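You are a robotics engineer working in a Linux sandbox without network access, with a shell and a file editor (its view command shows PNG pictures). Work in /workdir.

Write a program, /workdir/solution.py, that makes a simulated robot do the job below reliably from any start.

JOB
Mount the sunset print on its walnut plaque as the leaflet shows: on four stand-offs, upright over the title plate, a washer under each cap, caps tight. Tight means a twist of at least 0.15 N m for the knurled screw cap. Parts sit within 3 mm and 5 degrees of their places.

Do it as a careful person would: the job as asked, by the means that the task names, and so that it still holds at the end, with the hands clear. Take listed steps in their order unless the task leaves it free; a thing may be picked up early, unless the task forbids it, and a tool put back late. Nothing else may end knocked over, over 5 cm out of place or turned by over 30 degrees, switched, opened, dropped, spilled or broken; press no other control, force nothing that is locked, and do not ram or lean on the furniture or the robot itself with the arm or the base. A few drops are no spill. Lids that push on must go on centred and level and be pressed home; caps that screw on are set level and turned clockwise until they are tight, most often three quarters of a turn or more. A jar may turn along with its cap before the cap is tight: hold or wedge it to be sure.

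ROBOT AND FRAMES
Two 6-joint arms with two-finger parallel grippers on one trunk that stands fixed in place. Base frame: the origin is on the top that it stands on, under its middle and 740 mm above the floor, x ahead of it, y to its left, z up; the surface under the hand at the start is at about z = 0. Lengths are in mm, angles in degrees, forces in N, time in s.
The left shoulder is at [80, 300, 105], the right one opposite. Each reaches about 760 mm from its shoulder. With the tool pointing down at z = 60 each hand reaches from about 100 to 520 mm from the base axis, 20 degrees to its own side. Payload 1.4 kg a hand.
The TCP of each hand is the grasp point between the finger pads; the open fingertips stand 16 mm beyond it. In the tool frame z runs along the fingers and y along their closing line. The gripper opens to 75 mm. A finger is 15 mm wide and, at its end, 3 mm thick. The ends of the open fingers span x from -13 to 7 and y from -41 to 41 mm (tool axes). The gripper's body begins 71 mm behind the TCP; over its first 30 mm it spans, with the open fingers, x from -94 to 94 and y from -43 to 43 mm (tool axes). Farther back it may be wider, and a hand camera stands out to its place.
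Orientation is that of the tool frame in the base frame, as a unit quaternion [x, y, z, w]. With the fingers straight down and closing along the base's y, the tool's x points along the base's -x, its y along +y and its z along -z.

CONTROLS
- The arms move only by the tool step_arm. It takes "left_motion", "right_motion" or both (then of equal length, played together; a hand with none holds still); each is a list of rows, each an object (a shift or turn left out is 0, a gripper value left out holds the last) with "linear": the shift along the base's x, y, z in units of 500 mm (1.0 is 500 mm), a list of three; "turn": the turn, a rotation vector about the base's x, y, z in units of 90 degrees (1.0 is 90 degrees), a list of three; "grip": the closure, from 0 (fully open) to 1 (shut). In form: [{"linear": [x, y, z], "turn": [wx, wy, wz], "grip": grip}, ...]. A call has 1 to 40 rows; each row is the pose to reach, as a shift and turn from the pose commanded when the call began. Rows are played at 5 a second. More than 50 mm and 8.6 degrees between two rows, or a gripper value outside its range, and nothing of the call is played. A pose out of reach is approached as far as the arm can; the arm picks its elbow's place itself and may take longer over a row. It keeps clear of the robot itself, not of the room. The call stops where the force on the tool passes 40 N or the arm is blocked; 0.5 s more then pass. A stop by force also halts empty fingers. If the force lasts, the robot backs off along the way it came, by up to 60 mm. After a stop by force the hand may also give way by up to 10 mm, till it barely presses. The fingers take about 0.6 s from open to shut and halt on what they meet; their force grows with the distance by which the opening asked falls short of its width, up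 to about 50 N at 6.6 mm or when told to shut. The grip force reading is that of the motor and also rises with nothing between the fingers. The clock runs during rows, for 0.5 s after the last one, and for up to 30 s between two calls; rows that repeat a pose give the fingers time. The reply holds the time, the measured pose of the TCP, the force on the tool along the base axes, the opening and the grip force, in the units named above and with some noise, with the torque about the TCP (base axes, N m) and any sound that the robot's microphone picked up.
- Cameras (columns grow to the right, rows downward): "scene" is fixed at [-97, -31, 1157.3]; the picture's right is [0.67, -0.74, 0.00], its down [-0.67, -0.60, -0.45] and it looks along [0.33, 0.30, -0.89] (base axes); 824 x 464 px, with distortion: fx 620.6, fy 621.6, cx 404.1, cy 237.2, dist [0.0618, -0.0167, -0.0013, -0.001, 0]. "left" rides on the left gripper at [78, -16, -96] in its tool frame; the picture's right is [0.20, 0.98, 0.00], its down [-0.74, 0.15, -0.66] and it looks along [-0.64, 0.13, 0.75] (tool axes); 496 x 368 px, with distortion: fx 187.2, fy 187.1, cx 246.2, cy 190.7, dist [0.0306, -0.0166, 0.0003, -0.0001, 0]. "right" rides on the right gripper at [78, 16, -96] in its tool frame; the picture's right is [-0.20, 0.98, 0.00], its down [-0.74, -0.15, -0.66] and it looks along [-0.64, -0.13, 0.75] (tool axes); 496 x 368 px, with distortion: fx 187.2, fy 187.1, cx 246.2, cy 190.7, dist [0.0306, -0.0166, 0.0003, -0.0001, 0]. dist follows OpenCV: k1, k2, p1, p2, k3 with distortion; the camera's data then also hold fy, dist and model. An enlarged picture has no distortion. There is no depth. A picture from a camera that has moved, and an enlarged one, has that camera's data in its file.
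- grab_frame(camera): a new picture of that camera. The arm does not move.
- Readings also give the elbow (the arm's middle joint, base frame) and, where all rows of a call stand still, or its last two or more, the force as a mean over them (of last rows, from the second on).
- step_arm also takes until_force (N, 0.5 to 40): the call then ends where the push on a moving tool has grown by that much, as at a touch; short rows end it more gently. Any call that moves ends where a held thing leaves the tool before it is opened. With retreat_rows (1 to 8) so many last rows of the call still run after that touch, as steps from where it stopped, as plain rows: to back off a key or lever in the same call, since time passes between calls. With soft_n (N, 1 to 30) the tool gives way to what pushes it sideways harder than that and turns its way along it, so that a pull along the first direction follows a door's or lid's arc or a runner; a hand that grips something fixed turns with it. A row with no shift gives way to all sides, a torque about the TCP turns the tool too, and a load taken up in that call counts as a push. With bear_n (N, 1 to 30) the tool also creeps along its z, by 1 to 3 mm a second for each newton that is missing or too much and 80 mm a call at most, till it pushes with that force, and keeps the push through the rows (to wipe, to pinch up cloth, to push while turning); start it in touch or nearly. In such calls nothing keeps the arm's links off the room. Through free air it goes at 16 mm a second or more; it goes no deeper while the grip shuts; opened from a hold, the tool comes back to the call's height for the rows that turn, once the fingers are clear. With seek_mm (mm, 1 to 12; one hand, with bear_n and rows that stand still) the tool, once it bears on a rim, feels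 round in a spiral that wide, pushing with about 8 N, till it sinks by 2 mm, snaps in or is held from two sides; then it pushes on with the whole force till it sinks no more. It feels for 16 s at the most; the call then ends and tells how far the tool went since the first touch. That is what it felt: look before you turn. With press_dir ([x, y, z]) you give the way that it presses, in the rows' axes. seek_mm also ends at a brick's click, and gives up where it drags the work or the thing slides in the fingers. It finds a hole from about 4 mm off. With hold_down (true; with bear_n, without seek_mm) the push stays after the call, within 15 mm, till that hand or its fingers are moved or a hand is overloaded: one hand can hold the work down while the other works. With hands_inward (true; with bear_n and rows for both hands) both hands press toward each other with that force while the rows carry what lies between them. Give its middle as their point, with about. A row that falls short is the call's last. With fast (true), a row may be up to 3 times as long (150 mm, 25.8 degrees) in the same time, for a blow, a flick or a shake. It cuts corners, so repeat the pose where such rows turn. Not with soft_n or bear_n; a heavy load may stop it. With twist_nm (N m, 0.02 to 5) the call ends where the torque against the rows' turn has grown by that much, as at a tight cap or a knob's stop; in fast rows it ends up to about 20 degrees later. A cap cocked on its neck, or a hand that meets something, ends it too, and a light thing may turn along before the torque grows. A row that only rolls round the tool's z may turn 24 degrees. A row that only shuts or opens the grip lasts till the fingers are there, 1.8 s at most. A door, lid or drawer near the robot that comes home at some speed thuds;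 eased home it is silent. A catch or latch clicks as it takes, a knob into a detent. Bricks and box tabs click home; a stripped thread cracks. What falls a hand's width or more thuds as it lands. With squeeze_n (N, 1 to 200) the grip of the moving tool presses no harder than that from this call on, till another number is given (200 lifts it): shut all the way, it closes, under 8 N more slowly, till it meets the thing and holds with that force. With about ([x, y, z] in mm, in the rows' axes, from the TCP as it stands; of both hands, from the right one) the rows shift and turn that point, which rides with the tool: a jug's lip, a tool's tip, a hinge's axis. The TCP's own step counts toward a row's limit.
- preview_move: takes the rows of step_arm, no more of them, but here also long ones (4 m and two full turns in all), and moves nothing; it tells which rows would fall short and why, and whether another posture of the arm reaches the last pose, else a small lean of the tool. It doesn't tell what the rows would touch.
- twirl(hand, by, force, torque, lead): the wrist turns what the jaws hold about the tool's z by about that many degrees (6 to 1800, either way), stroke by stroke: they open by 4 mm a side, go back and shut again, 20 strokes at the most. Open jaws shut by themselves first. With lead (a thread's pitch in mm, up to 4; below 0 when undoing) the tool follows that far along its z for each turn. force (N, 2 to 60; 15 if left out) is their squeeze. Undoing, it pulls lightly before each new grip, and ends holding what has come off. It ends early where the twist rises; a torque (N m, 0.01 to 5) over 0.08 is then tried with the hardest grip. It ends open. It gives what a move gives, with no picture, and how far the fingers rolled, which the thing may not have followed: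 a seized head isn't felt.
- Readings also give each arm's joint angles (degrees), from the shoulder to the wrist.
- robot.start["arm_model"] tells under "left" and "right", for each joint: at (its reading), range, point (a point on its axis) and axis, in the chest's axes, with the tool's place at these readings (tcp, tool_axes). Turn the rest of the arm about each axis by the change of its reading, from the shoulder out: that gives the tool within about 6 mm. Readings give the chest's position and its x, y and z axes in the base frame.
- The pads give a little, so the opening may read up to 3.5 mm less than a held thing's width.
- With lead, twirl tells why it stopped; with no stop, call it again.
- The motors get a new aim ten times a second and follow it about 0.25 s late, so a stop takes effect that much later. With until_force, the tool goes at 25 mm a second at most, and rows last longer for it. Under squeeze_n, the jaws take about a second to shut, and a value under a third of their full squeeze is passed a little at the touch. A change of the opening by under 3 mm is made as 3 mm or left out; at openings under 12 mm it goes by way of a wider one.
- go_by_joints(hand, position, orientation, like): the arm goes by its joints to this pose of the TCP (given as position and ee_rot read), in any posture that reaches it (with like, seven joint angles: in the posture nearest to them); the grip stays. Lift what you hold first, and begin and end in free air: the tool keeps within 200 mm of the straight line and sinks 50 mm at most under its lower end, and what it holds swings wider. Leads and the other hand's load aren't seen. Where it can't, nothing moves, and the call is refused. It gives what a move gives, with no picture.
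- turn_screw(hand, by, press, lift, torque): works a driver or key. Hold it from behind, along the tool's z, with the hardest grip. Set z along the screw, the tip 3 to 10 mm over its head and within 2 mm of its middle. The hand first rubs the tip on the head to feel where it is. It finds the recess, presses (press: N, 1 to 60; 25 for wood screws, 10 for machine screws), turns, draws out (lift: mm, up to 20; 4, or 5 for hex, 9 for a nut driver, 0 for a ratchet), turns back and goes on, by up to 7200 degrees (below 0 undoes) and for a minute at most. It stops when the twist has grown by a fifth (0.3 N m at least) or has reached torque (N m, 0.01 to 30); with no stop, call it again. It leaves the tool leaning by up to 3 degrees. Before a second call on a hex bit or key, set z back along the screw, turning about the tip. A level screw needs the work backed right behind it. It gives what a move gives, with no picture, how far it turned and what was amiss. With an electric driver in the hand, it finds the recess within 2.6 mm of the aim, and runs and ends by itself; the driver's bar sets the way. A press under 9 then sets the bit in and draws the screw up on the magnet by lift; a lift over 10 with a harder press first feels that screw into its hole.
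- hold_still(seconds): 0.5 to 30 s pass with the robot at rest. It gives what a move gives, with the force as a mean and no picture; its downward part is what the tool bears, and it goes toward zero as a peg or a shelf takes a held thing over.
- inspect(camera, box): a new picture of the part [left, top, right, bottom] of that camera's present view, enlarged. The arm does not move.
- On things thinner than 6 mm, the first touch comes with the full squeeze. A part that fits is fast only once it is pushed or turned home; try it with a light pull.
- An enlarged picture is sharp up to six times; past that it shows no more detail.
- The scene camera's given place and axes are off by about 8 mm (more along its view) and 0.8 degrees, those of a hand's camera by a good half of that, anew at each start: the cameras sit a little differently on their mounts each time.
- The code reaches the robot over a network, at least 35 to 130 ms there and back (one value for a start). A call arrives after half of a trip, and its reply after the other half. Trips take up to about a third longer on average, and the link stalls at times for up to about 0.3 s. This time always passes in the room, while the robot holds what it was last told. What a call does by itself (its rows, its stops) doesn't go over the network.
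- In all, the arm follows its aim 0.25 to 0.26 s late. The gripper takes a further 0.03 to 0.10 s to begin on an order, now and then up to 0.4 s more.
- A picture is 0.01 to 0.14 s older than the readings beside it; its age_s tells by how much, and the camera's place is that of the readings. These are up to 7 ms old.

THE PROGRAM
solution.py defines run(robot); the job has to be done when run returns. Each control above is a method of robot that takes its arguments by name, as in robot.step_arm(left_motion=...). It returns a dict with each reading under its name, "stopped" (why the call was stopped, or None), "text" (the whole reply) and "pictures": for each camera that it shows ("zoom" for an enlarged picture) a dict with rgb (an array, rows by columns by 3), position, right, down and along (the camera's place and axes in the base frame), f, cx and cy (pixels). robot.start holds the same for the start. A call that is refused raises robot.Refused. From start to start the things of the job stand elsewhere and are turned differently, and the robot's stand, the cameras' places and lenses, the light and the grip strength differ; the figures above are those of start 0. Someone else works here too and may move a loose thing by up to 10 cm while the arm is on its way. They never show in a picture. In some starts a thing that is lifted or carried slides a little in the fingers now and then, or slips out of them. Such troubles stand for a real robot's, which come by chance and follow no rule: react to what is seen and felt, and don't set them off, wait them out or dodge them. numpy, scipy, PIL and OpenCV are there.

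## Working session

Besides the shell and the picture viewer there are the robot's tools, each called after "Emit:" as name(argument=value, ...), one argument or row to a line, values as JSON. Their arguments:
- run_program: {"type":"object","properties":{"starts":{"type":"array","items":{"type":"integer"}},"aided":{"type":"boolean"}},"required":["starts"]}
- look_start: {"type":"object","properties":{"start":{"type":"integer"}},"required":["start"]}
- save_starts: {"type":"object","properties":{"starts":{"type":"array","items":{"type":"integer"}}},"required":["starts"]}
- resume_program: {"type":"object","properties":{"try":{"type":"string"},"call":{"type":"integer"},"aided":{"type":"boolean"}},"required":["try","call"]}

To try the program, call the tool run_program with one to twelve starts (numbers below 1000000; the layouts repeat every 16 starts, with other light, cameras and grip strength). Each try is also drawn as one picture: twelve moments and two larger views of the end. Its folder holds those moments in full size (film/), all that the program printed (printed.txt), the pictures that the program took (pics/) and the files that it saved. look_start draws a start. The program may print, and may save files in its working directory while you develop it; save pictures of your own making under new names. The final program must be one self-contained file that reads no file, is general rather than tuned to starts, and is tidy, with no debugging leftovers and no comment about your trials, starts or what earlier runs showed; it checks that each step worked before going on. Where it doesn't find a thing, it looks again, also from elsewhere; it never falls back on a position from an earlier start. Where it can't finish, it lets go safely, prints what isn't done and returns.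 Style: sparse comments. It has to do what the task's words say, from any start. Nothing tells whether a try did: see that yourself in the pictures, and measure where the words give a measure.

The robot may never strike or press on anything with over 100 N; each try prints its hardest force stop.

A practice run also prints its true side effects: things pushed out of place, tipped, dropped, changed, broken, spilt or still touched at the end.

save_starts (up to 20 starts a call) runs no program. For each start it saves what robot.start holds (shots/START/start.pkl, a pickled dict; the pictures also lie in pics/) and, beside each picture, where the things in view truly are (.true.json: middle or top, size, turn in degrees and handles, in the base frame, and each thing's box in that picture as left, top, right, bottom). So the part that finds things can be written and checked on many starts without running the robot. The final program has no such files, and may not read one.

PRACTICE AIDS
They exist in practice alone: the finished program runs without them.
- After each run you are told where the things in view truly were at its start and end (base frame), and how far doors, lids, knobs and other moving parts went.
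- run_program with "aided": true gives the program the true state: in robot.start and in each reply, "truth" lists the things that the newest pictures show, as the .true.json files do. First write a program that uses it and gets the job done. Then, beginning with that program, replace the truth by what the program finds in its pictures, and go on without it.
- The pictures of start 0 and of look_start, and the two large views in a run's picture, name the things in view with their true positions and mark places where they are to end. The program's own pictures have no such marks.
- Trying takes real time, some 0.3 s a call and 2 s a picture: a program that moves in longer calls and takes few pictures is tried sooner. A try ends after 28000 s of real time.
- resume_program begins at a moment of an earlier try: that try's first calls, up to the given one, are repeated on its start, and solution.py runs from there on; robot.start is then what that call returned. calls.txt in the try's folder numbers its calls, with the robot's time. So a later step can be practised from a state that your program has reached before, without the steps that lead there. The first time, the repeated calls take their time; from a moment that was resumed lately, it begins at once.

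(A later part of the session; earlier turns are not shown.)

Emit:
run_program(
  starts=[33,34,35,37,39,40,41,42,43,44,45,46],
  aided=true,
)

```text
start 33: the program ran to its end; ended at 558 s after 319 calls; force stops 0; side effects: none; picture: runs/024_start33/film.png
truly, at the start (base frame, mm): walnut plaque middle [270.0, 391.0, 25.0], turned -67.0 degrees; sunset metal print middle [385.0, 696.0, 41.0], turned -103.0 degrees; stand-off barrel middle [182.0, 163.0, 10.0], turned 97.0 degrees; nylon washer middle [265.0, 188.0, 19.0], turned -180.0 degrees; stand-off barrel middle [425.0, 186.0, 10.0], turned -90.0 degrees; nylon washer middle [265.0, 136.0, 19.0], turned -180.0 degrees; stand-off barrel middle [351.0, 99.0, 18.0], turned 166.0 degrees; nylon washer middle [265.0, 84.0, 19.0], turned -180.0 degrees; stand-off barrel middle [536.0, 185.0, 10.0], turned -151.0 degrees; nylon washer middle [265.0, 32.0, 19.0], turned -180.0 degrees; knurled screw cap middle [456.0, 332.0, 6.0], turned 3.0 degrees; knurled screw cap middle [197.0, -2.0, 6.0], turned 130.0 degrees; knurled screw cap middle [441.0, 79.0, 6.0], turned -69.0 degrees; knurled screw cap middle [370.0, 23.0, 14.0], turned -89.0 degrees; window frame middle [463.0, -210.0, 14.0], turned -92.0 degrees; transfer card middle [291.0, -205.0, 14.0], turned -87.0 degrees
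truly, at the end (base frame, mm): walnut plaque middle [270.0, 391.0, 25.0], turned -67.0 degrees; sunset metal print middle [278.0, 395.0, 40.0], turned -67.0 degrees; nylon washer middle [265.0, 188.0, 19.0], turned -180.0 degrees; nylon washer middle [265.0, 136.0, 19.0], turned -180.0 degrees; nylon washer middle [265.0, 84.0, 19.0], turned -180.0 degrees; stand-off barrel middle [268.0, 296.0, 30.0], turned 48.0 degrees; nylon washer middle [265.0, 32.0, 19.0], turned -180.0 degrees; knurled screw cap middle [456.0, 332.0, 6.0], turned 3.0 degrees; knurled screw cap middle [197.0, -2.0, 6.0], turned 130.0 degrees; knurled screw cap middle [441.0, 79.0, 6.0], turned -69.0 degrees; knurled screw cap middle [370.0, 23.0, 14.0], turned -89.0 degrees; small photo panel middle [283.0, -672.0, 18.0], turned -88.0 degrees; register board middle [298.0, -480.0, 15.0], turned -90.0 degrees; small photo panel middle [283.0, -760.0, 18.0], turned -93.0 degrees; panel rest middle [283.0, -760.0, 9.0], turned -90.0 degrees; print rest middle [385.0, 696.0, 20.0], turned -106.0 degrees
solution.py:2346: RuntimeWarning: invalid value encountered in scalar divide
  cost = 5 * (1 - gain / most) + (lean / 24) ** 2 + .7 * (arm in scene.parked) - T[:3, 0] @ (T[:3, 3] - P[:3, 3]) / 110
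Not done: the print, the washers, the caps (there is no place to look from).

start 34: the program ran to its end; ended at 1554 s after 915 calls; force stops 0; side effects: none; picture: runs/024_start34/film.png
truly, at the start (base frame, mm): walnut plaque middle [314.0, 90.0, 25.0], turned -90.0 degrees; sunset metal print middle [243.0, 412.0, 41.0], turned -51.0 degrees; stand-off barrel middle [464.0, -34.0, 10.0], turned -166.0 degrees; nylon washer middle [265.0, -112.0, 19.0], turned -180.0 degrees; stand-off barrel middle [308.0, -306.0, 10.0], turned -16.0 degrees; nylon washer middle [265.0, -164.0, 19.0], turned -180.0 degrees; stand-off barrel middle [447.0, 137.0, 10.0], turned -49.0 degrees; nylon washer middle [265.0, -216.0, 19.0], turned -180.0 degrees; stand-off barrel middle [499.0, -323.0, 10.0], turned 83.0 degrees; nylon washer middle [265.0, -268.0, 19.0], turned -180.0 degrees; knurled screw cap middle [147.0, 39.0, 6.0], turned 38.0 degrees; knurled screw cap middle [537.0, -163.0, 6.0], turned -40.0 degrees; knurled screw cap middle [311.0, -178.0, 14.0], turned 153.0 degrees; knurled screw cap middle [149.0, -120.0, 6.0], turned -164.0 degrees; hardware board middle [323.0, -190.0, 10.0], turned -90.0 degrees; window frame middle [463.0, -510.0, 14.0], turned -92.0 degrees
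truly, at the end (base frame, mm): walnut plaque middle [314.0, 90.0, 25.0], turned -89.0 degrees; sunset metal print middle [323.0, 91.0, 40.0], turned -90.0 degrees; stand-off barrel middle [372.0, 5.0, 29.0], turned -136.0 degrees; nylon washer middle [371.0, 5.0, 42.0], turned -94.0 degrees; nylon washer middle [275.0, 4.0, 42.0], turned -41.0 degrees; stand-off barrel middle [275.0, 4.0, 29.0], turned 129.0 degrees; nylon washer middle [274.0, 177.0, 42.0], turned 49.0 degrees; knurled screw cap middle [273.0, 176.0, 49.0], turned 45.0 degrees; knurled screw cap middle [275.0, 4.0, 49.0], turned -43.0 degrees; knurled screw cap middle [371.0, 5.0, 49.0], turned -169.0 degrees; knurled screw cap middle [369.0, 177.0, 49.0], turned 80.0 degrees; print rest middle [243.0, 412.0, 20.0], turned -54.0 degrees; transfer card middle [291.0, -505.0, 14.0], turned -87.0 degrees; register board middle [298.0, -780.0, 15.0], turned -90.0 degrees; window frame middle [463.0, -510.0, 14.0], turned -92.0 degrees

start 35: the program ran to its end; ended at 1542 s after 893 calls; force stops 0; side effects: none; picture: runs/024_start35/film.png
truly, at the start (base frame, mm): walnut plaque middle [188.0, 568.0, 25.0], turned -7.0 degrees; sunset metal print middle [212.0, 795.0, 41.0], turned -89.0 degrees; stand-off barrel middle [318.0, 310.0, 18.0], turned -57.0 degrees; nylon washer middle [253.0, 400.0, 19.0], turned -179.0 degrees; stand-off barrel middle [352.0, 587.0, 10.0], turned -111.0 degrees; nylon washer middle [254.0, 348.0, 19.0], turned -179.0 degrees; stand-off barrel middle [409.0, 171.0, 10.0], turned -129.0 degrees; nylon washer middle [255.0, 296.0, 19.0], turned -179.0 degrees; nylon washer middle [255.0, 244.0, 19.0], turned -179.0 degrees; knurled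 screw cap middle [407.0, 221.0, 10.0], turned 76.0 degrees; knurled screw cap middle [325.0, 228.0, 14.0], turned -118.0 degrees; knurled screw cap middle [297.0, 171.0, 6.0], turned -65.0 degrees; knurled screw cap middle [167.0, 267.0, 6.0], turned -64.0 degrees; hardware board middle [312.0, 323.0, 10.0], turned -89.0 degrees; leaflet middle [587.0, -330.0, 133.0], turned -90.0 degrees; register board middle [248.0, -330.0, 15.0], turned -90.0 degrees
truly, at the end (base frame, mm): walnut plaque middle [188.0, 569.0, 25.0], turned -7.0 degrees; sunset metal print middle [190.0, 577.0, 40.0], turned -7.0 degrees; nylon washer middle [268.0, 520.0, 42.0], turned -57.0 degrees; stand-off barrel middle [281.0, 615.0, 29.0], turned 5.0 degrees; nylon washer middle [110.0, 634.0, 42.0], turned 89.0 degrees; stand-off barrel middle [269.0, 520.0, 29.0], turned 52.0 degrees; nylon washer middle [280.0, 615.0, 42.0], turned -90.0 degrees; knurled screw cap middle [269.0, 520.0, 49.0], turned -161.0 degrees; knurled screw cap middle [280.0, 615.0, 49.0], turned -40.0 degrees; knurled screw cap middle [109.0, 635.0, 49.0], turned -149.0 degrees; knurled screw cap middle [98.0, 540.0, 49.0], turned -106.0 degrees; small photo panel middle [233.0, -522.0, 18.0], turned -88.0 degrees; small photo panel middle [233.0, -610.0, 18.0], turned -93.0 degrees; panel rest middle [233.0, -610.0, 9.0], turned -90.0 degrees; small photo panel middle [233.0, -698.0, 18.0], turned -89.0 degrees; register board middle [248.0, -330.0, 15.0], turned -90.0 degrees

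start 37: the program ran to its end; ended at 1225 s after 750 calls; force stops 0; side effects: none; picture: runs/024_start37/film.png
truly, at the start (base frame, mm): walnut plaque middle [314.0, 430.0, 25.0], turned 10.0 degrees; sunset metal print middle [383.0, 711.0, 41.0], turned -59.0 degrees; stand-off barrel middle [163.0, 257.0, 10.0], turned -54.0 degrees; nylon washer middle [261.0, 235.0, 19.0], turned 178.0 degrees; stand-off barrel middle [460.0, 224.0, 10.0], turned -119.0 degrees; nylon washer middle [259.0, 183.0, 19.0], turned 178.0 degrees; stand-off barrel middle [338.0, 230.0, 18.0], turned -88.0 degrees; nylon washer middle [257.0, 131.0, 19.0], turned 178.0 degrees; stand-off barrel middle [383.0, 9.0, 10.0], turned -125.0 degrees; nylon washer middle [256.0, 79.0, 19.0], turned 178.0 degrees; knurled screw cap middle [459.0, 139.0, 6.0], turned -180.0 degrees; knurled screw cap middle [179.0, 178.0, 6.0], turned 98.0 degrees; knurled screw cap middle [152.0, 51.0, 6.0], turned -61.0 degrees; knurled screw cap middle [325.0, 6.0, 6.0], turned 14.0 degrees; window frame middle [463.0, -210.0, 14.0], turned -92.0 degrees; transfer card middle [291.0, -205.0, 14.0], turned -87.0 degrees
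truly, at the end (base frame, mm): walnut plaque middle [315.0, 429.0, 25.0], turned 10.0 degrees; sunset metal print middle [314.0, 438.0, 40.0], turned 10.0 degrees; nylon washer middle [220.0, 469.0, 42.0], turned -95.0 degrees; nylon washer middle [407.0, 405.0, 42.0], turned -60.0 degrees; nylon washer middle [237.0, 374.0, 42.0], turned -159.0 degrees; nylon washer middle [390.0, 499.0, 42.0], turned 42.0 degrees; knurled screw cap middle [220.0, 469.0, 49.0], turned -80.0 degrees; knurled screw cap middle [237.0, 375.0, 49.0], turned 129.0 degrees; knurled screw cap middle [390.0, 500.0, 49.0], turned -152.0 degrees; knurled screw cap middle [407.0, 405.0, 49.0], turned 48.0 degrees; register board middle [298.0, -480.0, 15.0], turned -90.0 degrees; small photo panel middle [283.0, -672.0, 18.0], turned -88.0 degrees; panel rest middle [283.0, -760.0, 9.0], turned -90.0 degrees; print rest middle [383.0, 711.0, 20.0], turned -62.0 degrees; small photo panel middle [283.0, -848.0, 18.0], turned -89.0 degrees; transfer card middle [291.0, -205.0, 14.0], turned -87.0 degrees

start 39: the program ran to its end; ended at 1661 s after 907 calls; force stops 0; side effects: none; picture: runs/024_start39/film.png
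truly, at the start (base frame, mm): walnut plaque middle [288.0, 215.0, 25.0], turned -170.0 degrees; sunset metal print middle [309.0, 486.0, 41.0], turned -58.0 degrees; stand-off barrel middle [314.0, -146.0, 18.0], turned 0.0 degrees; nylon washer middle [166.0, -50.0, 19.0], turned -155.0 degrees; stand-off barrel middle [463.0, 17.0, 10.0], turned 77.0 degrees; nylon washer middle [188.0, -97.0, 19.0], turned -155.0 degrees; stand-off barrel middle [107.0, 154.0, 10.0], turned 12.0 degrees; nylon washer middle [210.0, -144.0, 19.0], turned -155.0 degrees; stand-off barrel middle [358.0, -264.0, 10.0], turned 136.0 degrees; nylon washer middle [231.0, -192.0, 19.0], turned -155.0 degrees; knurled screw cap middle [412.0, -5.0, 6.0], turned -74.0 degrees; knurled screw cap middle [357.0, -176.0, 10.0], turned 136.0 degrees; knurled screw cap middle [213.0, -261.0, 6.0], turned 32.0 degrees; knurled screw cap middle [508.0, -99.0, 6.0], turned 92.0 degrees; window frame middle [463.0, -410.0, 14.0], turned -92.0 degrees; transfer card middle [291.0, -405.0, 14.0], turned -87.0 degrees
truly, at the end (base frame, mm): walnut plaque middle [288.0, 215.0, 25.0], turned -170.0 degrees; sunset metal print middle [290.0, 205.0, 40.0], turned -170.0 degrees; nylon washer middle [213.0, 145.0, 42.0], turned -68.0 degrees; stand-off barrel middle [213.0, 145.0, 29.0], turned -102.0 degrees; nylon washer middle [366.0, 268.0, 42.0], turned 126.0 degrees; nylon washer middle [197.0, 239.0, 42.0], turned 71.0 degrees; stand-off barrel middle [383.0, 173.0, 29.0], turned 172.0 degrees; nylon washer middle [382.0, 174.0, 42.0], turned 62.0 degrees; knurled screw cap middle [213.0, 144.0, 49.0], turned 95.0 degrees; knurled screw cap middle [382.0, 173.0, 49.0], turned 59.0 degrees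; knurled screw cap middle [366.0, 268.0, 49.0], turned -159.0 degrees; knurled screw cap middle [197.0, 239.0, 49.0], turned 28.0 degrees; print rest middle [310.0, 485.0, 20.0], turned -61.0 degrees; register board middle [298.0, -680.0, 15.0], turned -90.0 degrees; transfer card middle [291.0, -405.0, 14.0], turned -87.0 degrees; small photo panel middle [283.0, -872.0, 18.0], turned -88.0 degrees

start 40: the program ran to its end; ended at 537 s after 336 calls; force stops 0; side effects: none; picture: runs/024_start40/film.png
truly, at the start (base frame, mm): walnut plaque middle [282.0, 424.0, 25.0], turned -93.0 degrees; sunset metal print middle [286.0, 710.0, 41.0], turned -102.0 degrees; stand-off barrel middle [495.0, 168.0, 10.0], turned -119.0 degrees; nylon washer middle [265.0, 188.0, 19.0], turned -180.0 degrees; stand-off barrel middle [448.0, 316.0, 10.0], turned -61.0 degrees; nylon washer middle [265.0, 136.0, 19.0], turned -180.0 degrees; stand-off barrel middle [263.0, 265.0, 10.0], turned -138.0 degrees; nylon washer middle [265.0, 84.0, 19.0], turned -180.0 degrees; stand-off barrel middle [440.0, 29.0, 10.0], turned 76.0 degrees; nylon washer middle [265.0, 32.0, 19.0], turned -180.0 degrees; knurled screw cap middle [426.0, -41.0, 6.0], turned 144.0 degrees; knurled screw cap middle [453.0, 465.0, 6.0], turned -9.0 degrees; knurled screw cap middle [513.0, 104.0, 6.0], turned -41.0 degrees; knurled screw cap middle [121.0, 26.0, 6.0], turned -57.0 degrees; window frame middle [463.0, -210.0, 14.0], turned -92.0 degrees; transfer card middle [291.0, -205.0, 14.0], turned -87.0 degrees
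truly, at the end (base frame, mm): walnut plaque middle [282.0, 424.0, 25.0], turned -93.0 degrees; sunset metal print middle [293.0, 429.0, 51.0], turned -93.0 degrees; stand-off barrel middle [343.0, 507.0, 30.0], turned -114.0 degrees; nylon washer middle [265.0, 188.0, 19.0], turned -180.0 degrees; stand-off barrel middle [238.0, 339.0, 30.0], turned 113.0 degrees; nylon washer middle [265.0, 136.0, 19.0], turned -180.0 degrees; stand-off barrel middle [334.0, 336.0, 30.0], turned -137.0 degrees; nylon washer middle [265.0, 84.0, 19.0], turned -180.0 degrees; stand-off barrel middle [246.0, 511.0, 30.0], turned -9.0 degrees; nylon washer middle [265.0, 32.0, 19.0], turned -180.0 degrees; knurled screw cap middle [453.0, 465.0, 6.0], turned -9.0 degrees; knurled screw cap middle [121.0, 26.0, 6.0], turned -57.0 degrees; register board middle [298.0, -480.0, 15.0], turned -90.0 degrees; small photo panel middle [283.0, -672.0, 18.0], turned -88.0 degrees; print rest middle [285.0, 710.0, 20.0], turned -105.0 degrees; small photo panel middle [283.0, -760.0, 18.0], turned -93.0 degrees
solution.py:2346: RuntimeWarning: invalid value encountered in scalar divide
  cost = 5 * (1 - gain / most) + (lean / 24) ** 2 + .7 * (arm in scene.parked) - T[:3, 0] @ (T[:3, 3] - P[:3, 3]) / 110
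Not done: the print, the washers, the caps (there is no place to look from).

start 41: the program ran to its end; ended at 559 s after 313 calls; force stops 0; side effects: none; picture: runs/024_start41/film.png
truly, at the start (base frame, mm): walnut plaque middle [271.0, 398.0, 25.0], turned 110.0 degrees; sunset metal print middle [281.0, 694.0, 41.0], turned -81.0 degrees; stand-off barrel middle [516.0, 125.0, 10.0], turned -94.0 degrees; nylon washer middle [265.0, 188.0, 19.0], turned 180.0 degrees; stand-off barrel middle [132.0, 94.0, 10.0], turned 178.0 degrees; nylon washer middle [265.0, 136.0, 19.0], turned 180.0 degrees; stand-off barrel middle [459.0, 312.0, 10.0], turned -41.0 degrees; nylon washer middle [265.0, 84.0, 19.0], turned 180.0 degrees; stand-off barrel middle [202.0, 209.0, 10.0], turned -14.0 degrees; nylon washer middle [265.0, 32.0, 19.0], turned 180.0 degrees; knurled screw cap middle [469.0, 219.0, 6.0], turned 57.0 degrees; knurled screw cap middle [460.0, 102.0, 6.0], turned -69.0 degrees; knurled screw cap middle [160.0, -16.0, 6.0], turned -146.0 degrees; knurled screw cap middle [317.0, -2.0, 11.0], turned 95.0 degrees; window frame middle [463.0, -210.0, 14.0], turned -92.0 degrees; transfer card middle [291.0, -205.0, 14.0], turned -87.0 degrees
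truly, at the end (base frame, mm): walnut plaque middle [270.0, 398.0, 25.0], turned 110.0 degrees; sunset metal print middle [263.0, 399.0, 51.0], turned 110.0 degrees; stand-off barrel middle [338.0, 330.0, 30.0], turned 93.0 degrees; nylon washer middle [265.0, 188.0, 19.0], turned 180.0 degrees; stand-off barrel middle [278.0, 492.0, 30.0], turned 148.0 degrees; nylon washer middle [265.0, 136.0, 19.0], turned 180.0 degrees; stand-off barrel middle [246.0, 297.0, 30.0], turned 34.0 degrees; nylon washer middle [265.0, 84.0, 19.0], turned 180.0 degrees; stand-off barrel middle [188.0, 459.0, 30.0], turned -110.0 degrees; nylon washer middle [265.0, 32.0, 19.0], turned 180.0 degrees; knurled screw cap middle [469.0, 219.0, 6.0], turned 57.0 degrees; knurled screw cap middle [460.0, 102.0, 6.0], turned -69.0 degrees; knurled screw cap middle [160.0, -16.0, 6.0], turned -146.0 degrees; knurled screw cap middle [317.0, -2.0, 11.0], turned 95.0 degrees; register board middle [298.0, -480.0, 15.0], turned -90.0 degrees; small photo panel middle [283.0, -672.0, 18.0], turned -88.0 degrees
solution.py:2346: RuntimeWarning: invalid value encountered in scalar divide
  cost = 5 * (1 - gain / most) + (lean / 24) ** 2 + .7 * (arm in scene.parked) - T[:3, 0] @ (T[:3, 3] - P[:3, 3]) / 110
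Not done: the print, the washers, the caps (there is no place to look from).

start 42: the program ran to its end; ended at 1372 s after 910 calls; force stops 0; side effects: none; picture: runs/024_start42/film.png
truly, at the start (base frame, mm): walnut plaque middle [316.0, 379.0, 25.0], turned -89.0 degrees; sunset metal print middle [418.0, 680.0, 41.0], turned -68.0 degrees; stand-off barrel middle [136.0, 249.0, 10.0], turned -135.0 degrees; nylon washer middle [328.0, 185.0, 19.0], turned 163.0 degrees; nylon washer middle [313.0, 135.0, 19.0], turned 163.0 degrees; stand-off barrel middle [396.0, 156.0, 18.0], turned 47.0 degrees; nylon washer middle [298.0, 86.0, 19.0], turned 163.0 degrees; stand-off barrel middle [450.0, 20.0, 10.0], turned -114.0 degrees; nylon washer middle [283.0, 36.0, 19.0], turned 163.0 degrees; knurled screw cap middle [496.0, 321.0, 6.0], turned -138.0 degrees; knurled screw cap middle [120.0, 111.0, 6.0], turned 72.0 degrees; knurled screw cap middle [208.0, 93.0, 6.0], turned -108.0 degrees; knurled screw cap middle [459.0, 256.0, 6.0], turned 59.0 degrees; window frame middle [463.0, -210.0, 14.0], turned -92.0 degrees; transfer card middle [291.0, -205.0, 14.0], turned -87.0 degrees; hardware board middle [361.0, 94.0, 10.0], turned -107.0 degrees
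truly, at the end (base frame, mm): walnut plaque middle [316.0, 378.0, 25.0], turned -89.0 degrees; sunset metal print middle [325.0, 379.0, 40.0], turned -89.0 degrees; stand-off barrel middle [373.0, 292.0, 29.0], turned -69.0 degrees; nylon washer middle [374.0, 293.0, 42.0], turned 168.0 degrees; stand-off barrel middle [277.0, 292.0, 29.0], turned -150.0 degrees; stand-off barrel middle [275.0, 463.0, 29.0], turned -55.0 degrees; nylon washer middle [277.0, 292.0, 42.0], turned -75.0 degrees; stand-off barrel middle [371.0, 464.0, 29.0], turned 142.0 degrees; nylon washer middle [372.0, 465.0, 42.0], turned 145.0 degrees; knurled screw cap middle [371.0, 465.0, 49.0], turned 81.0 degrees; knurled screw cap middle [373.0, 293.0, 49.0], turned 131.0 degrees; knurled screw cap middle [275.0, 464.0, 49.0], turned 164.0 degrees; knurled screw cap middle [277.0, 292.0, 49.0], turned -167.0 degrees; register board middle [298.0, -480.0, 15.0], turned -90.0 degrees; small photo panel middle [283.0, -760.0, 18.0], turned -93.0 degrees; panel rest middle [283.0, -760.0, 9.0], turned -90.0 degrees

start 43: the program ran to its end; ended at 588 s after 336 calls; force stops 0; side effects: none; picture: runs/024_start43/film.png
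truly, at the start (base frame, mm): walnut plaque middle [285.0, 409.0, 25.0], turned 88.0 degrees; sunset metal print middle [353.0, 668.0, 41.0], turned -109.0 degrees; stand-off barrel middle [413.0, 516.0, 10.0], turned -30.0 degrees; nylon washer middle [256.0, 203.0, 19.0], turned -178.0 degrees; stand-off barrel middle [366.0, 119.0, 18.0], turned -99.0 degrees; nylon washer middle [257.0, 151.0, 19.0], turned -178.0 degrees; stand-off barrel middle [543.0, 75.0, 10.0], turned -11.0 degrees; nylon washer middle [259.0, 99.0, 19.0], turned -178.0 degrees; stand-off barrel middle [494.0, 45.0, 10.0], turned -138.0 degrees; nylon washer middle [261.0, 47.0, 19.0], turned -178.0 degrees; knurled screw cap middle [329.0, 24.0, 14.0], turned -52.0 degrees; knurled screw cap middle [448.0, 42.0, 6.0], turned 63.0 degrees; knurled screw cap middle [407.0, 194.0, 10.0], turned 106.0 degrees; knurled screw cap middle [122.0, 217.0, 6.0], turned 140.0 degrees; window frame middle [463.0, -210.0, 14.0], turned -92.0 degrees; transfer card middle [291.0, -205.0, 14.0], turned -87.0 degrees
truly, at the end (base frame, mm): walnut plaque middle [286.0, 418.0, 25.0], turned 88.0 degrees; sunset metal print middle [278.0, 413.0, 51.0], turned 88.0 degrees; stand-off barrel middle [227.0, 334.0, 30.0], turned 75.0 degrees; nylon washer middle [256.0, 203.0, 19.0], turned -178.0 degrees; stand-off barrel middle [232.0, 507.0, 30.0], turned -81.0 degrees; nylon washer middle [257.0, 151.0, 19.0], turned -178.0 degrees; nylon washer middle [259.0, 99.0, 19.0], turned -178.0 degrees; nylon washer middle [261.0, 47.0, 19.0], turned -178.0 degrees; knurled screw cap middle [329.0, 24.0, 14.0], turned -52.0 degrees; knurled screw cap middle [448.0, 42.0, 6.0], turned 63.0 degrees; knurled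 screw cap middle [407.0, 194.0, 10.0], turned 106.0 degrees; knurled screw cap middle [122.0, 217.0, 6.0], turned 140.0 degrees; register board middle [298.0, -480.0, 15.0], turned -90.0 degrees; small photo panel middle [283.0, -672.0, 18.0], turned -88.0 degrees; print rest middle [353.0, 668.0, 20.0], turned -112.0 degrees; small photo panel middle [283.0, -760.0, 18.0], turned -93.0 degrees
solution.py:2346: RuntimeWarning: invalid value encountered in scalar divide
  cost = 5 * (1 - gain / most) + (lean / 24) ** 2 + .7 * (arm in scene.parked) - T[:3, 0] @ (T[:3, 3] - P[:3, 3]) / 110
Not done: the print, the washers, the caps (there is no place to look from).

start 44: the program ran to its end; ended at 495 s after 305 calls; force stops 0; side effects: none; picture: runs/024_start44/film.png
truly, at the start (base frame, mm): walnut plaque middle [277.0, 417.0, 25.0], turned -90.0 degrees; sunset metal print middle [227.0, 706.0, 41.0], turned -60.0 degrees; stand-off barrel middle [413.0, 264.0, 10.0], turned -103.0 degrees; nylon washer middle [244.0, 182.0, 19.0], turned -174.0 degrees; stand-off barrel middle [322.0, 70.0, 18.0], turned -1.0 degrees; nylon washer middle [250.0, 131.0, 19.0], turned -174.0 degrees; stand-off barrel middle [165.0, 186.0, 10.0], turned 107.0 degrees; nylon washer middle [255.0, 79.0, 19.0], turned -174.0 degrees; stand-off barrel middle [432.0, 362.0, 10.0], turned 135.0 degrees; nylon washer middle [261.0, 27.0, 19.0], turned -174.0 degrees; knurled screw cap middle [519.0, 53.0, 6.0], turned 151.0 degrees; knurled screw cap middle [333.0, 114.0, 14.0], turned -85.0 degrees; knurled screw cap middle [457.0, 171.0, 6.0], turned 58.0 degrees; knurled screw cap middle [371.0, 23.0, 14.0], turned -108.0 degrees; window frame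 middle [463.0, -210.0, 14.0], turned -92.0 degrees; transfer card middle [291.0, -205.0, 14.0], turned -87.0 degrees
truly, at the end (base frame, mm): walnut plaque middle [277.0, 417.0, 25.0], turned -90.0 degrees; sunset metal print middle [287.0, 421.0, 51.0], turned -91.0 degrees; nylon washer middle [244.0, 182.0, 19.0], turned -174.0 degrees; nylon washer middle [250.0, 131.0, 19.0], turned -174.0 degrees; stand-off barrel middle [334.0, 331.0, 30.0], turned -164.0 degrees; nylon washer middle [255.0, 79.0, 19.0], turned -174.0 degrees; stand-off barrel middle [237.0, 331.0, 30.0], turned -69.0 degrees; nylon washer middle [261.0, 27.0, 19.0], turned -174.0 degrees; knurled screw cap middle [519.0, 53.0, 6.0], turned 151.0 degrees; knurled screw cap middle [333.0, 114.0, 14.0], turned -85.0 degrees; knurled screw cap middle [457.0, 171.0, 6.0], turned 58.0 degrees; knurled screw cap middle [371.0, 22.0, 14.0], turned -108.0 degrees; print rest middle [227.0, 706.0, 20.0], turned -63.0 degrees; register board middle [298.0, -480.0, 15.0], turned -90.0 degrees; small photo panel middle [283.0, -672.0, 18.0], turned -88.0 degrees; panel rest middle [283.0, -760.0, 9.0], turned -90.0 degrees
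solution.py:2346: RuntimeWarning: invalid value encountered in scalar divide
  cost = 5 * (1 - gain / most) + (lean / 24) ** 2 + .7 * (arm in scene.parked) - T[:3, 0] @ (T[:3, 3] - P[:3, 3]) / 110
Not done: the print, the washers, the caps (there is no place to look from).

start 45: the program ran to its end; ended at 1505 s after 998 calls; force stops 0; side effects: none; picture: runs/024_start45/film.png
truly, at the start (base frame, mm): walnut plaque middle [319.0, 104.0, 25.0], turned -87.0 degrees; sunset metal print middle [340.0, 356.0, 41.0], turned -97.0 degrees; stand-off barrel middle [493.0, 18.0, 10.0], turned -90.0 degrees; nylon washer middle [265.0, -112.0, 19.0], turned -180.0 degrees; stand-off barrel middle [452.0, 90.0, 10.0], turned -118.0 degrees; nylon washer middle [265.0, -164.0, 19.0], turned -180.0 degrees; stand-off barrel middle [455.0, -68.0, 10.0], turned 161.0 degrees; nylon washer middle [265.0, -216.0, 19.0], turned -180.0 degrees; stand-off barrel middle [80.0, -120.0, 10.0], turned -173.0 degrees; nylon washer middle [265.0, -268.0, 19.0], turned -180.0 degrees; knurled screw cap middle [366.0, -203.0, 14.0], turned 12.0 degrees; knurled screw cap middle [156.0, 130.0, 6.0], turned 43.0 degrees; knurled screw cap middle [460.0, -135.0, 6.0], turned -139.0 degrees; knurled screw cap middle [323.0, -326.0, 6.0], turned 83.0 degrees; hardware board middle [323.0, -190.0, 10.0], turned -90.0 degrees; window frame middle [463.0, -510.0, 14.0], turned -92.0 degrees
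truly, at the end (base frame, mm): walnut plaque middle [323.0, 106.0, 25.0], turned -87.0 degrees; sunset metal print middle [332.0, 107.0, 40.0], turned -87.0 degrees; nylon washer middle [383.0, 23.0, 42.0], turned -104.0 degrees; nylon washer middle [375.0, 195.0, 42.0], turned 23.0 degrees; stand-off barrel middle [384.0, 23.0, 29.0], turned 95.0 degrees; nylon washer middle [279.0, 191.0, 42.0], turned 95.0 degrees; knurled screw cap middle [366.0, -203.0, 14.0], turned 12.0 degrees; knurled screw cap middle [375.0, 195.0, 49.0], turned 49.0 degrees; knurled screw cap middle [384.0, 23.0, 49.0], turned -126.0 degrees; knurled screw cap middle [288.0, 18.0, 49.0], turned -163.0 degrees; transfer card middle [291.0, -505.0, 14.0], turned -87.0 degrees; register board middle [298.0, -780.0, 15.0], turned -90.0 degrees; print rest middle [340.0, 356.0, 20.0], turned -100.0 degrees; window frame middle [463.0, -510.0, 14.0], turned -92.0 degrees
Not done: the caps (a pose is out of reach).

start 46: the program ran to its end; ended at 451 s after 236 calls; force stops 0; side effects: none; picture: runs/024_start46/film.png
truly, at the start (base frame, mm): walnut plaque middle [303.0, 537.0, 25.0], turned -172.0 degrees; sunset metal print middle [280.0, 812.0, 41.0], turned -73.0 degrees; stand-off barrel middle [410.0, 381.0, 10.0], turned 150.0 degrees; nylon washer middle [206.0, 336.0, 19.0], turned 179.0 degrees; stand-off barrel middle [248.0, 233.0, 18.0], turned 158.0 degrees; nylon washer middle [205.0, 284.0, 19.0], turned 179.0 degrees; stand-off barrel middle [413.0, 251.0, 10.0], turned 117.0 degrees; nylon washer middle [204.0, 232.0, 19.0], turned 179.0 degrees; nylon washer middle [203.0, 180.0, 19.0], turned 179.0 degrees; knurled screw cap middle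 [413.0, 169.0, 6.0], turned -74.0 degrees; knurled screw cap middle [305.0, 93.0, 6.0], turned 105.0 degrees; knurled screw cap middle [343.0, 387.0, 6.0], turned 87.0 degrees; knurled screw cap middle [136.0, 253.0, 6.0], turned -92.0 degrees; hardware board middle [262.0, 257.0, 10.0], turned -91.0 degrees; leaflet middle [587.0, -330.0, 133.0], turned -90.0 degrees; register board middle [248.0, -330.0, 15.0], turned -90.0 degrees
truly, at the end (base frame, mm): walnut plaque middle [303.0, 537.0, 25.0], turned -172.0 degrees; sunset metal print middle [308.0, 550.0, 48.0], turned -170.0 degrees; nylon washer middle [206.0, 336.0, 19.0], turned 179.0 degrees; stand-off barrel middle [397.0, 492.0, 30.0], turned -102.0 degrees; nylon washer middle [205.0, 284.0, 19.0], turned 179.0 degrees; stand-off barrel middle [384.0, 588.0, 30.0], turned 47.0 degrees; nylon washer middle [204.0, 232.0, 19.0], turned 179.0 degrees; stand-off barrel middle [226.0, 468.0, 30.0], turned -173.0 degrees; nylon washer middle [203.0, 180.0, 19.0], turned 179.0 degrees; knurled screw cap middle [413.0, 169.0, 6.0], turned -74.0 degrees; knurled screw cap middle [305.0, 93.0, 6.0], turned 105.0 degrees; knurled screw cap middle [343.0, 387.0, 6.0], turned 87.0 degrees; knurled screw cap middle [136.0, 253.0, 6.0], turned -92.0 degrees; small photo panel middle [233.0, -610.0, 18.0], turned -93.0 degrees; small photo panel middle [233.0, -522.0, 18.0], turned -88.0 degrees; panel rest middle [233.0, -610.0, 9.0], turned -90.0 degrees
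Not done: the print, the washers, the caps (the print cannot be grasped where it lies).
```

```bash
cd /workdir; for s in 33 40 46; do echo "#### $s"; awk '/== Mounting/{n++} n>=1' runs/024_start$s/dbg.txt | sed 's/np.float64//g; s/array//g' | cut -c1-170 | head -34; done
```

```text
#### 33
== Mounting call 152 cpu 21 real 5.4
print plan ('l', 1, 0, 15, 1) 4.5
  print seen [None, ((0.84), 78)] [-0.43  0.34  0.    0.    0.    0.05]
  shut 0.3 58/45 [-0.34 -1.45 -1.39  1.25  0.88 -0.74] [-1.6 -0.6 -1.9]
      sheet 0.91 184 [ 1.76 -0.51 -1.87 -1.01 -0.48  0.7 ]
    sheet [ 1.34  1.29 -0.12  0.6  -0.96  0.47] vis 0.95
  onward inf 3.1 3.1 (('r', 2, 20, 0, 1), ([400.,   0., 210.]), -128)
      sheet 0.92 187 [-1.16 -3.43  2.06  1.57 -0.07 -0.56]
    sheet [ 2.6   2.17  0.04 -0.04 -0.19  0.17] vis 0.96
  shut 0.3 58/44 [ 0.56  0.31 -1.34 -1.19 -0.79 -0.56] [-2.2 -3.2  0.1]
      sheet 0.91 183 [ 0.23  3.53  8.73 -0.75 -0.62  0.34]
    sheet [-4.65 -1.93  0.13  0.83 -0.4  -0.08] vis 0.95
  onward 1.8 4.8 1.8 None
      sheet 0.98 159 [ 4.41  0.86 -8.08 -1.63 -0.16 -0.47]
    sheet [-6.24 -2.23  0.06  0.02 -1.31  0.81] vis 0.78
  lay tilt 14.0 [-0.75 -0.04  0.    0.    0.    0.3 ]
SETBACK there is no place to look from ['step', 'lay', 'perch', 'regard']
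SETBACK the print cannot be pushed into place ['step', 'nudge', 'best_push']
print plan ('r', 2, 0, -15, 1) 2.6
  shut 0.3 58/41 [ 0.48 -2.08 -1.62  1.15 -0.52  0.59] [-0.4 -2.5 -2.2]
      sheet 0.99 158 [-5.27  2.04 -3.14 -1.07 -0.81  0.33]
    sheet [-4.31 -3.49  0.    0.34 -1.22  0.27] vis 0.76
  onward 1.6 4.6 1.6 None
      sheet 0.99 157 [-1.73  0.13  0.62  0.04  0.01  0.2 ]
    sheet [-4.42 -3.85  0.02  0.37 -1.19  0.38] vis 0.76
  lay tilt 14.0 [ 0.18 -0.24  0.    0.    0.   -0.06]
SETBACK there is no place to look from ['step', 'lay', 'perch', 'regard']
SETBACK the print cannot be pushed into place ['step', 'nudge', 'best_push']
print plan ('r', 2, 0, -15, 1) 2.7
  shut 0.3 58/40 [ 0.38  2.04 -1.59  0.96  1.14 -0.67] [-3.2 -5.8  2.1]
      sheet 1.00 158 [-5.76  1.88 -3.06 -1.03 -0.69  0.64]
    sheet [-4.33 -3.49 -0.    0.32 -1.14  0.59] vis 0.75
  onward 1.6 4.7 1.6 None
      sheet 0.99 158 [ 0.28  0.14  0.31  0.13 -0.09 -0.01]
#### 40
== Mounting call 147 cpu 17 real 4.7
print plan ('l', 1, 0, 30, 1) 6.6
  print seen [((0.99), 94), ((0.78), 79)] [-0.77 -0.04  0.    0.    0.    0.06]
  shut 0.6 58/40 [-0.42 -0.49  0.57  0.54  2.5   0.73] [-0.7  1.6  0.8]
      sheet 0.96 93 [ 2.53 -4.84 -1.71 -0.37 -0.48  1.41]
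    sheet [ 5.27  3.73 -0.11  0.49 -0.76  1.17] vis 0.60
  onward inf 2.4 2.4 (('r', 2, 0, 15, 1), ([400.,   0., 210.]), -142)
      sheet 0.00 0 [ 0.  0.  0. -0.  0.  0.]
      sheet 0.04 3 [-23.35  29.65  -0.58  -0.26   0.07   8.74]
    sheet [ 5.27  3.73 -0.11  0.49 -0.76  1.17] vis 0.43
  shut 0.6 57/44 [ 0.36  0.6  -1.18 -1.48 -0.42 -0.37] [-1.7 -3.5 -0.1]
      sheet 0.73 104 [ 4.59  1.13  8.71 -1.97  1.7  -0.26]
    sheet [-7.3  -2.42  0.23  0.92 -2.49 -0.96] vis 0.88
  onward 0.8 3.9 0.8 None
      sheet 0.90 123 [ 6.75 -3.07 -4.    0.91  0.45 -0.37]
    sheet [-5.37 -3.5   0.18  0.43 -1.59 -0.51] vis 0.85
  lay tilt 10.0 [ 0.47 -0.61  0.    0.    0.    0.27]
SETBACK there is no place to look from ['step', 'lay', 'perch', 'regard']
SETBACK the print cannot be pushed into place ['step', 'nudge', 'best_push']
print plan ('r', 2, 20, 15, 1) 1.1
  shut 0.6 58/38 [ 0.53 -2.27  0.97 -1.1  -0.54 -0.32] [ 3.9  6.1 -2. ]
      sheet 0.95 119 [-2.96  0.69 -2.39 -1.19 -0.55 -0.45]
    sheet [-0.66 -3.73 -0.06  0.53 -1.12 -0.49] vis 0.77
  onward 0.6 3.8 0.6 None
      sheet 0.95 122 [-0.95  1.73  1.12  0.16 -0.07  0.19]
    sheet [-2.12 -3.36  0.05  0.57 -0.99 -0.39] vis 0.79
  lay tilt 6.0 [ 0.21 -0.26  0.    0.    0.   -0.  ]
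SETBACK there is no place to look from ['step', 'lay', 'perch', 'regard']
SETBACK the print cannot be pushed into place ['step', 'nudge', 'best_push']
print plan ('r', 2, 20, 15, 1) 1.1
  shut 0.6 57/39 [ 0.51 -2.14 -0.8   0.44 -0.6  -0.26] [ 0.8  0.2 -2.4]
      sheet 0.94 117 [-3.81  1.63 -1.51 -1.1  -0.48  0.13]
    sheet [-1.62 -3.5   0.03  0.51 -1.05  0.09] vis 0.77
  onward 0.7 3.8 0.7 None
#### 46
== Mounting call 176 cpu 30 real 6.2
print plan ('l', 1, 0, 15, 1) 6.9
  print seen [((0.86), 43), None] [-4.07 -0.13  0.    0.    0.    0.36]
  shut 0.9 51/40 [-0.4  -1.3  -0.5   0.72  0.58  0.26] [-0.4 -1.1 -1.5]
      sheet 0.87 45 [-4.06 -2.98 -3.75 -0.02  0.86  4.27]
    sheet [ 6.42 -3.93 -0.33 -0.8  -0.6   4.1 ] vis 0.33
  onward inf 5.6 5.6 (('r', 3, 0, -15, 1), ([280.,   0., 210.]), -180)
      sheet 0.86 24 [-2.24  1.26 -1.36  0.38  0.18 -2.87]
    sheet [ 6.42 -3.93 -0.33 -0.8  -0.6   4.1 ] vis 0.15
  astray [ 0.5   0.8   1.03 -4.7   0.17  1.78]
  shut 0.6 51/39 [ 0.38  0.48 -1.37 -0.91 -0.46  0.46] [-4.3 -2.4  0.5]
      sheet 0.77 53 [ 0.85  4.75  1.07 -0.14 -2.09 -2.89]
    sheet [ 0.82 -5.48  0.05  0.11  1.25 -2.53] vis 0.43
  onward inf 3.3 3.3 (('l', 2, 20, 15, 1), ([400.,   0., 210.]), 120)
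      sheet 0.65 32 [-5.11 -4.19  1.04  0.31 -0.4  -0.97]
    sheet [ 1.23 -2.44  0.07 -0.11  1.16 -3.02] vis 0.30
  shut 0.6 51/39 [-0.38  0.49 -1.06  0.67  0.89  0.42] [-2.5  1.9 -0.4]
      sheet 0.36 4 [-11.5    0.61  -2.56   0.93  -1.72  -1.03]
    sheet [0. 0. 0. 0. 0. 0.] vis 0.01
  onward 1.3 4.5 1.3 None
      sheet 0.65 78 [ 5.65 -9.16  1.33 -2.88 -2.06 -0.59]
    sheet [-3.74  8.29 -0.19  2.77  1.5  -1.17] vis 0.74
  lay tilt 10.0 [ 0.07  0.15  0.    0.    0.   -0.01]
      sheet 0.66 89 [  8.15   1.83 -18.86  36.1   -3.54   7.33]
SETBACK the print is not where it was ['step', 'lay', 'perch', 'inspect']
  found print 0.67 130 [275.64 213.43   3.16] [-0.  0.  1.]
print plan ('l', 0, -20, -60, -1) inf
SETBACK the print cannot be grasped where it lies ['step', 'take', 'first_pinch']
print plan ('l', 0, -20, -60, -1) inf
SETBACK the print cannot be grasped where it lies ['step', 'take', 'first_pinch']
print plan ('l', 0, -20, -60, -1) inf
SETBACK the print cannot be grasped where it lies ['step', 'take', 'first_pinch']
print plan ('l', 0, -20, -60, -1) inf
SETBACK the print cannot be grasped where it lies ['step', 'take', 'first_pinch']
```

```bash
cd /workdir && for s in 33 34 35 37 39 40 41 42 43 44 45 46; do echo "#### $s $(grep -E '^==|^END' runs/024_start$s/dbg.txt | awk '{printf "%s:%s ", substr($2,1,4), $NF}')"; grep -E 'SETBACK' runs/024_start$s/dbg.txt | cut -c1-130 | uniq -c; done
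```

```text
#### 33 Surv:0.0 Hard:1.0 Moun:5.4 319:55 
      1 SETBACK there is no place to look from ['step', 'lay', 'perch', 'regard']
      1 SETBACK the print cannot be pushed into place ['step', 'nudge', 'best_push']
      1 SETBACK there is no place to look from ['step', 'lay', 'perch', 'regard']
      1 SETBACK the print cannot be pushed into place ['step', 'nudge', 'best_push']
      1 SETBACK there is no place to look from ['step', 'lay', 'perch', 'regard']
      1 SETBACK the print cannot be pushed into place ['step', 'nudge', 'best_push']
      1 SETBACK there is no place to look from ['step', 'lay', 'perch', 'regard']
      1 SETBACK the print cannot be pushed into place ['step', 'nudge', 'best_push']
      1 SETBACK there is no place to look from ['step', 'lay', 'perch', 'regard']
      1 SETBACK the print cannot be pushed into place ['step', 'nudge', 'best_push']
      1 SETBACK there is no place to look from ['step', 'lay', 'perch', 'regard']
#### 34 Surv:0.0 Hard:0.9 Moun:5.8 Hard:8.8 Caps:16.1 915:52 
      1 SETBACK a pose is out of reach ['step', 'release', 'release', 'let_go', 'follow']
#### 35 Surv:0.0 Hard:1.1 Moun:4.5 Hard:9.5 Caps:15.2 893:66 
      1 SETBACK a part cannot be grasped ['step', 'pick']
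      1 SETBACK the cap has turned in the fingers ['step', 'seat']
      2 SETBACK the fingers missed the cap ['step', 'check', 'stroke']
#### 37 Surv:0.0 Hard:0.9 Moun:5.0 Hard:6.3 Caps:12.9 750:50 
      1 SETBACK the barrel is not where it was ['step', 'pick', 'examine']
      1 SETBACK a part cannot be grasped ['step', 'pick']
      1 SETBACK the fingers missed the cap ['step', 'check', 'stroke']
#### 39 Surv:0.0 Hard:1.0 Moun:5.6 Hard:11.1 Caps:17.5 907:63 
#### 40 Surv:0.0 Hard:0.8 Moun:4.7 336:50 
      1 SETBACK the barrel is not where it was ['step', 'pick', 'examine']
      1 SETBACK there is no place to look from ['step', 'lay', 'perch', 'regard']
      1 SETBACK the print cannot be pushed into place ['step', 'nudge', 'best_push']
      1 SETBACK there is no place to look from ['step', 'lay', 'perch', 'regard']
      1 SETBACK the print cannot be pushed into place ['step', 'nudge', 'best_push']
      1 SETBACK there is no place to look from ['step', 'lay', 'perch', 'regard']
      1 SETBACK the print cannot be pushed into place ['step', 'nudge', 'best_push']
      1 SETBACK there is no place to look from ['step', 'lay', 'perch', 'regard']
      1 SETBACK the print cannot be pushed into place ['step', 'nudge', 'best_push']
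      1 SETBACK there is no place to look from ['step', 'lay', 'perch', 'regard']
      1 SETBACK the print cannot be pushed into place ['step', 'nudge', 'best_push']
      1 SETBACK there is no place to look from ['step', 'lay', 'perch', 'regard']
#### 41 Surv:0.0 Hard:1.0 Moun:4.6 313:54 
      1 SETBACK the barrel is not where it was ['step', 'pick', 'examine']
      1 SETBACK there is no place to look from ['step', 'lay', 'perch', 'regard']
      1 SETBACK the print cannot be pushed into place ['step', 'nudge', 'best_push']
      1 SETBACK there is no place to look from ['step', 'lay', 'perch', 'regard']
      1 SETBACK the print cannot be pushed into place ['step', 'nudge', 'best_push']
      1 SETBACK there is no place to look from ['step', 'lay', 'perch', 'regard']
      1 SETBACK the print cannot be pushed into place ['step', 'nudge', 'best_push']
      1 SETBACK there is no place to look from ['step', 'lay', 'perch', 'regard']
      1 SETBACK the print cannot be pushed into place ['step', 'nudge', 'best_push']
      1 SETBACK there is no place to look from ['step', 'lay', 'perch', 'regard']
      1 SETBACK the print cannot be pushed into place ['step', 'nudge', 'best_push']
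      1 SETBACK there is no place to look from ['step', 'lay', 'perch', 'regard']
#### 42 Surv:0.0 Hard:1.3 Moun:7.6 Hard:8.8 Caps:13.3 910:56 
      3 SETBACK the fingers missed the cap ['step', 'check', 'stroke']
#### 43 Surv:0.0 Hard:1.0 Moun:4.8 336:57 
      1 SETBACK there is no place to look from ['step', 'lay', 'perch', 'regard']
      1 SETBACK the print cannot be pushed into place ['step', 'nudge', 'best_push']
      1 SETBACK there is no place to look from ['step', 'lay', 'perch', 'regard']
      1 SETBACK the print cannot be pushed into place ['step', 'nudge', 'best_push']
      1 SETBACK there is no place to look from ['step', 'lay', 'perch', 'regard']
      1 SETBACK the print cannot be pushed into place ['step', 'nudge', 'best_push']
      1 SETBACK there is no place to look from ['step', 'lay', 'perch', 'regard']
      1 SETBACK the print cannot be pushed into place ['step', 'nudge', 'best_push']
      1 SETBACK there is no place to look from ['step', 'lay', 'perch', 'regard']
      1 SETBACK the print cannot be pushed into place ['step', 'nudge', 'best_push']
      1 SETBACK there is no place to look from ['step', 'lay', 'perch', 'regard']
#### 44 Surv:0.0 Hard:0.8 Moun:4.4 305:52 
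      1 SETBACK there is no place to look from ['step', 'lay', 'perch', 'regard']
      1 SETBACK the print cannot be pushed into place ['step', 'nudge', 'best_push']
      1 SETBACK there is no place to look from ['step', 'lay', 'perch', 'regard']
      1 SETBACK the print cannot be pushed into place ['step', 'nudge', 'best_push']
      1 SETBACK there is no place to look from ['step', 'lay', 'perch', 'regard']
      1 SETBACK the print cannot be pushed into place ['step', 'nudge', 'best_push']
      1 SETBACK there is no place to look from ['step', 'lay', 'perch', 'regard']
      1 SETBACK the print cannot be pushed into place ['step', 'nudge', 'best_push']
      1 SETBACK there is no place to look from ['step', 'lay', 'perch', 'regard']
      1 SETBACK the print cannot be pushed into place ['step', 'nudge', 'best_push']
      1 SETBACK there is no place to look from ['step', 'lay', 'perch', 'regard']
#### 45 Surv:0.0 Hard:0.9 Moun:4.7 Hard:7.1 Caps:14.7 998:57 
      1 SETBACK the plaque is not where it was ['step', 'seat', 'thread', 'sight', 'sight']
      1 SETBACK a pose is out of reach ['step', 'check', 'stroke', 'grip', 'play']
     10 SETBACK a pose is out of reach ['step', 'check', 'slide']
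#### 46 Surv:0.0 Hard:1.0 Moun:6.2 236:71 
      1 SETBACK stopped in row 4 (left hand): the held thing left the tool; the commanded pose is now the measured one ['step', 'pick', 'f
      1 SETBACK the print is not where it was ['step', 'lay', 'perch', 'inspect']
     10 SETBACK the print cannot be grasped where it lies ['step', 'take', 'first_pinch']
```

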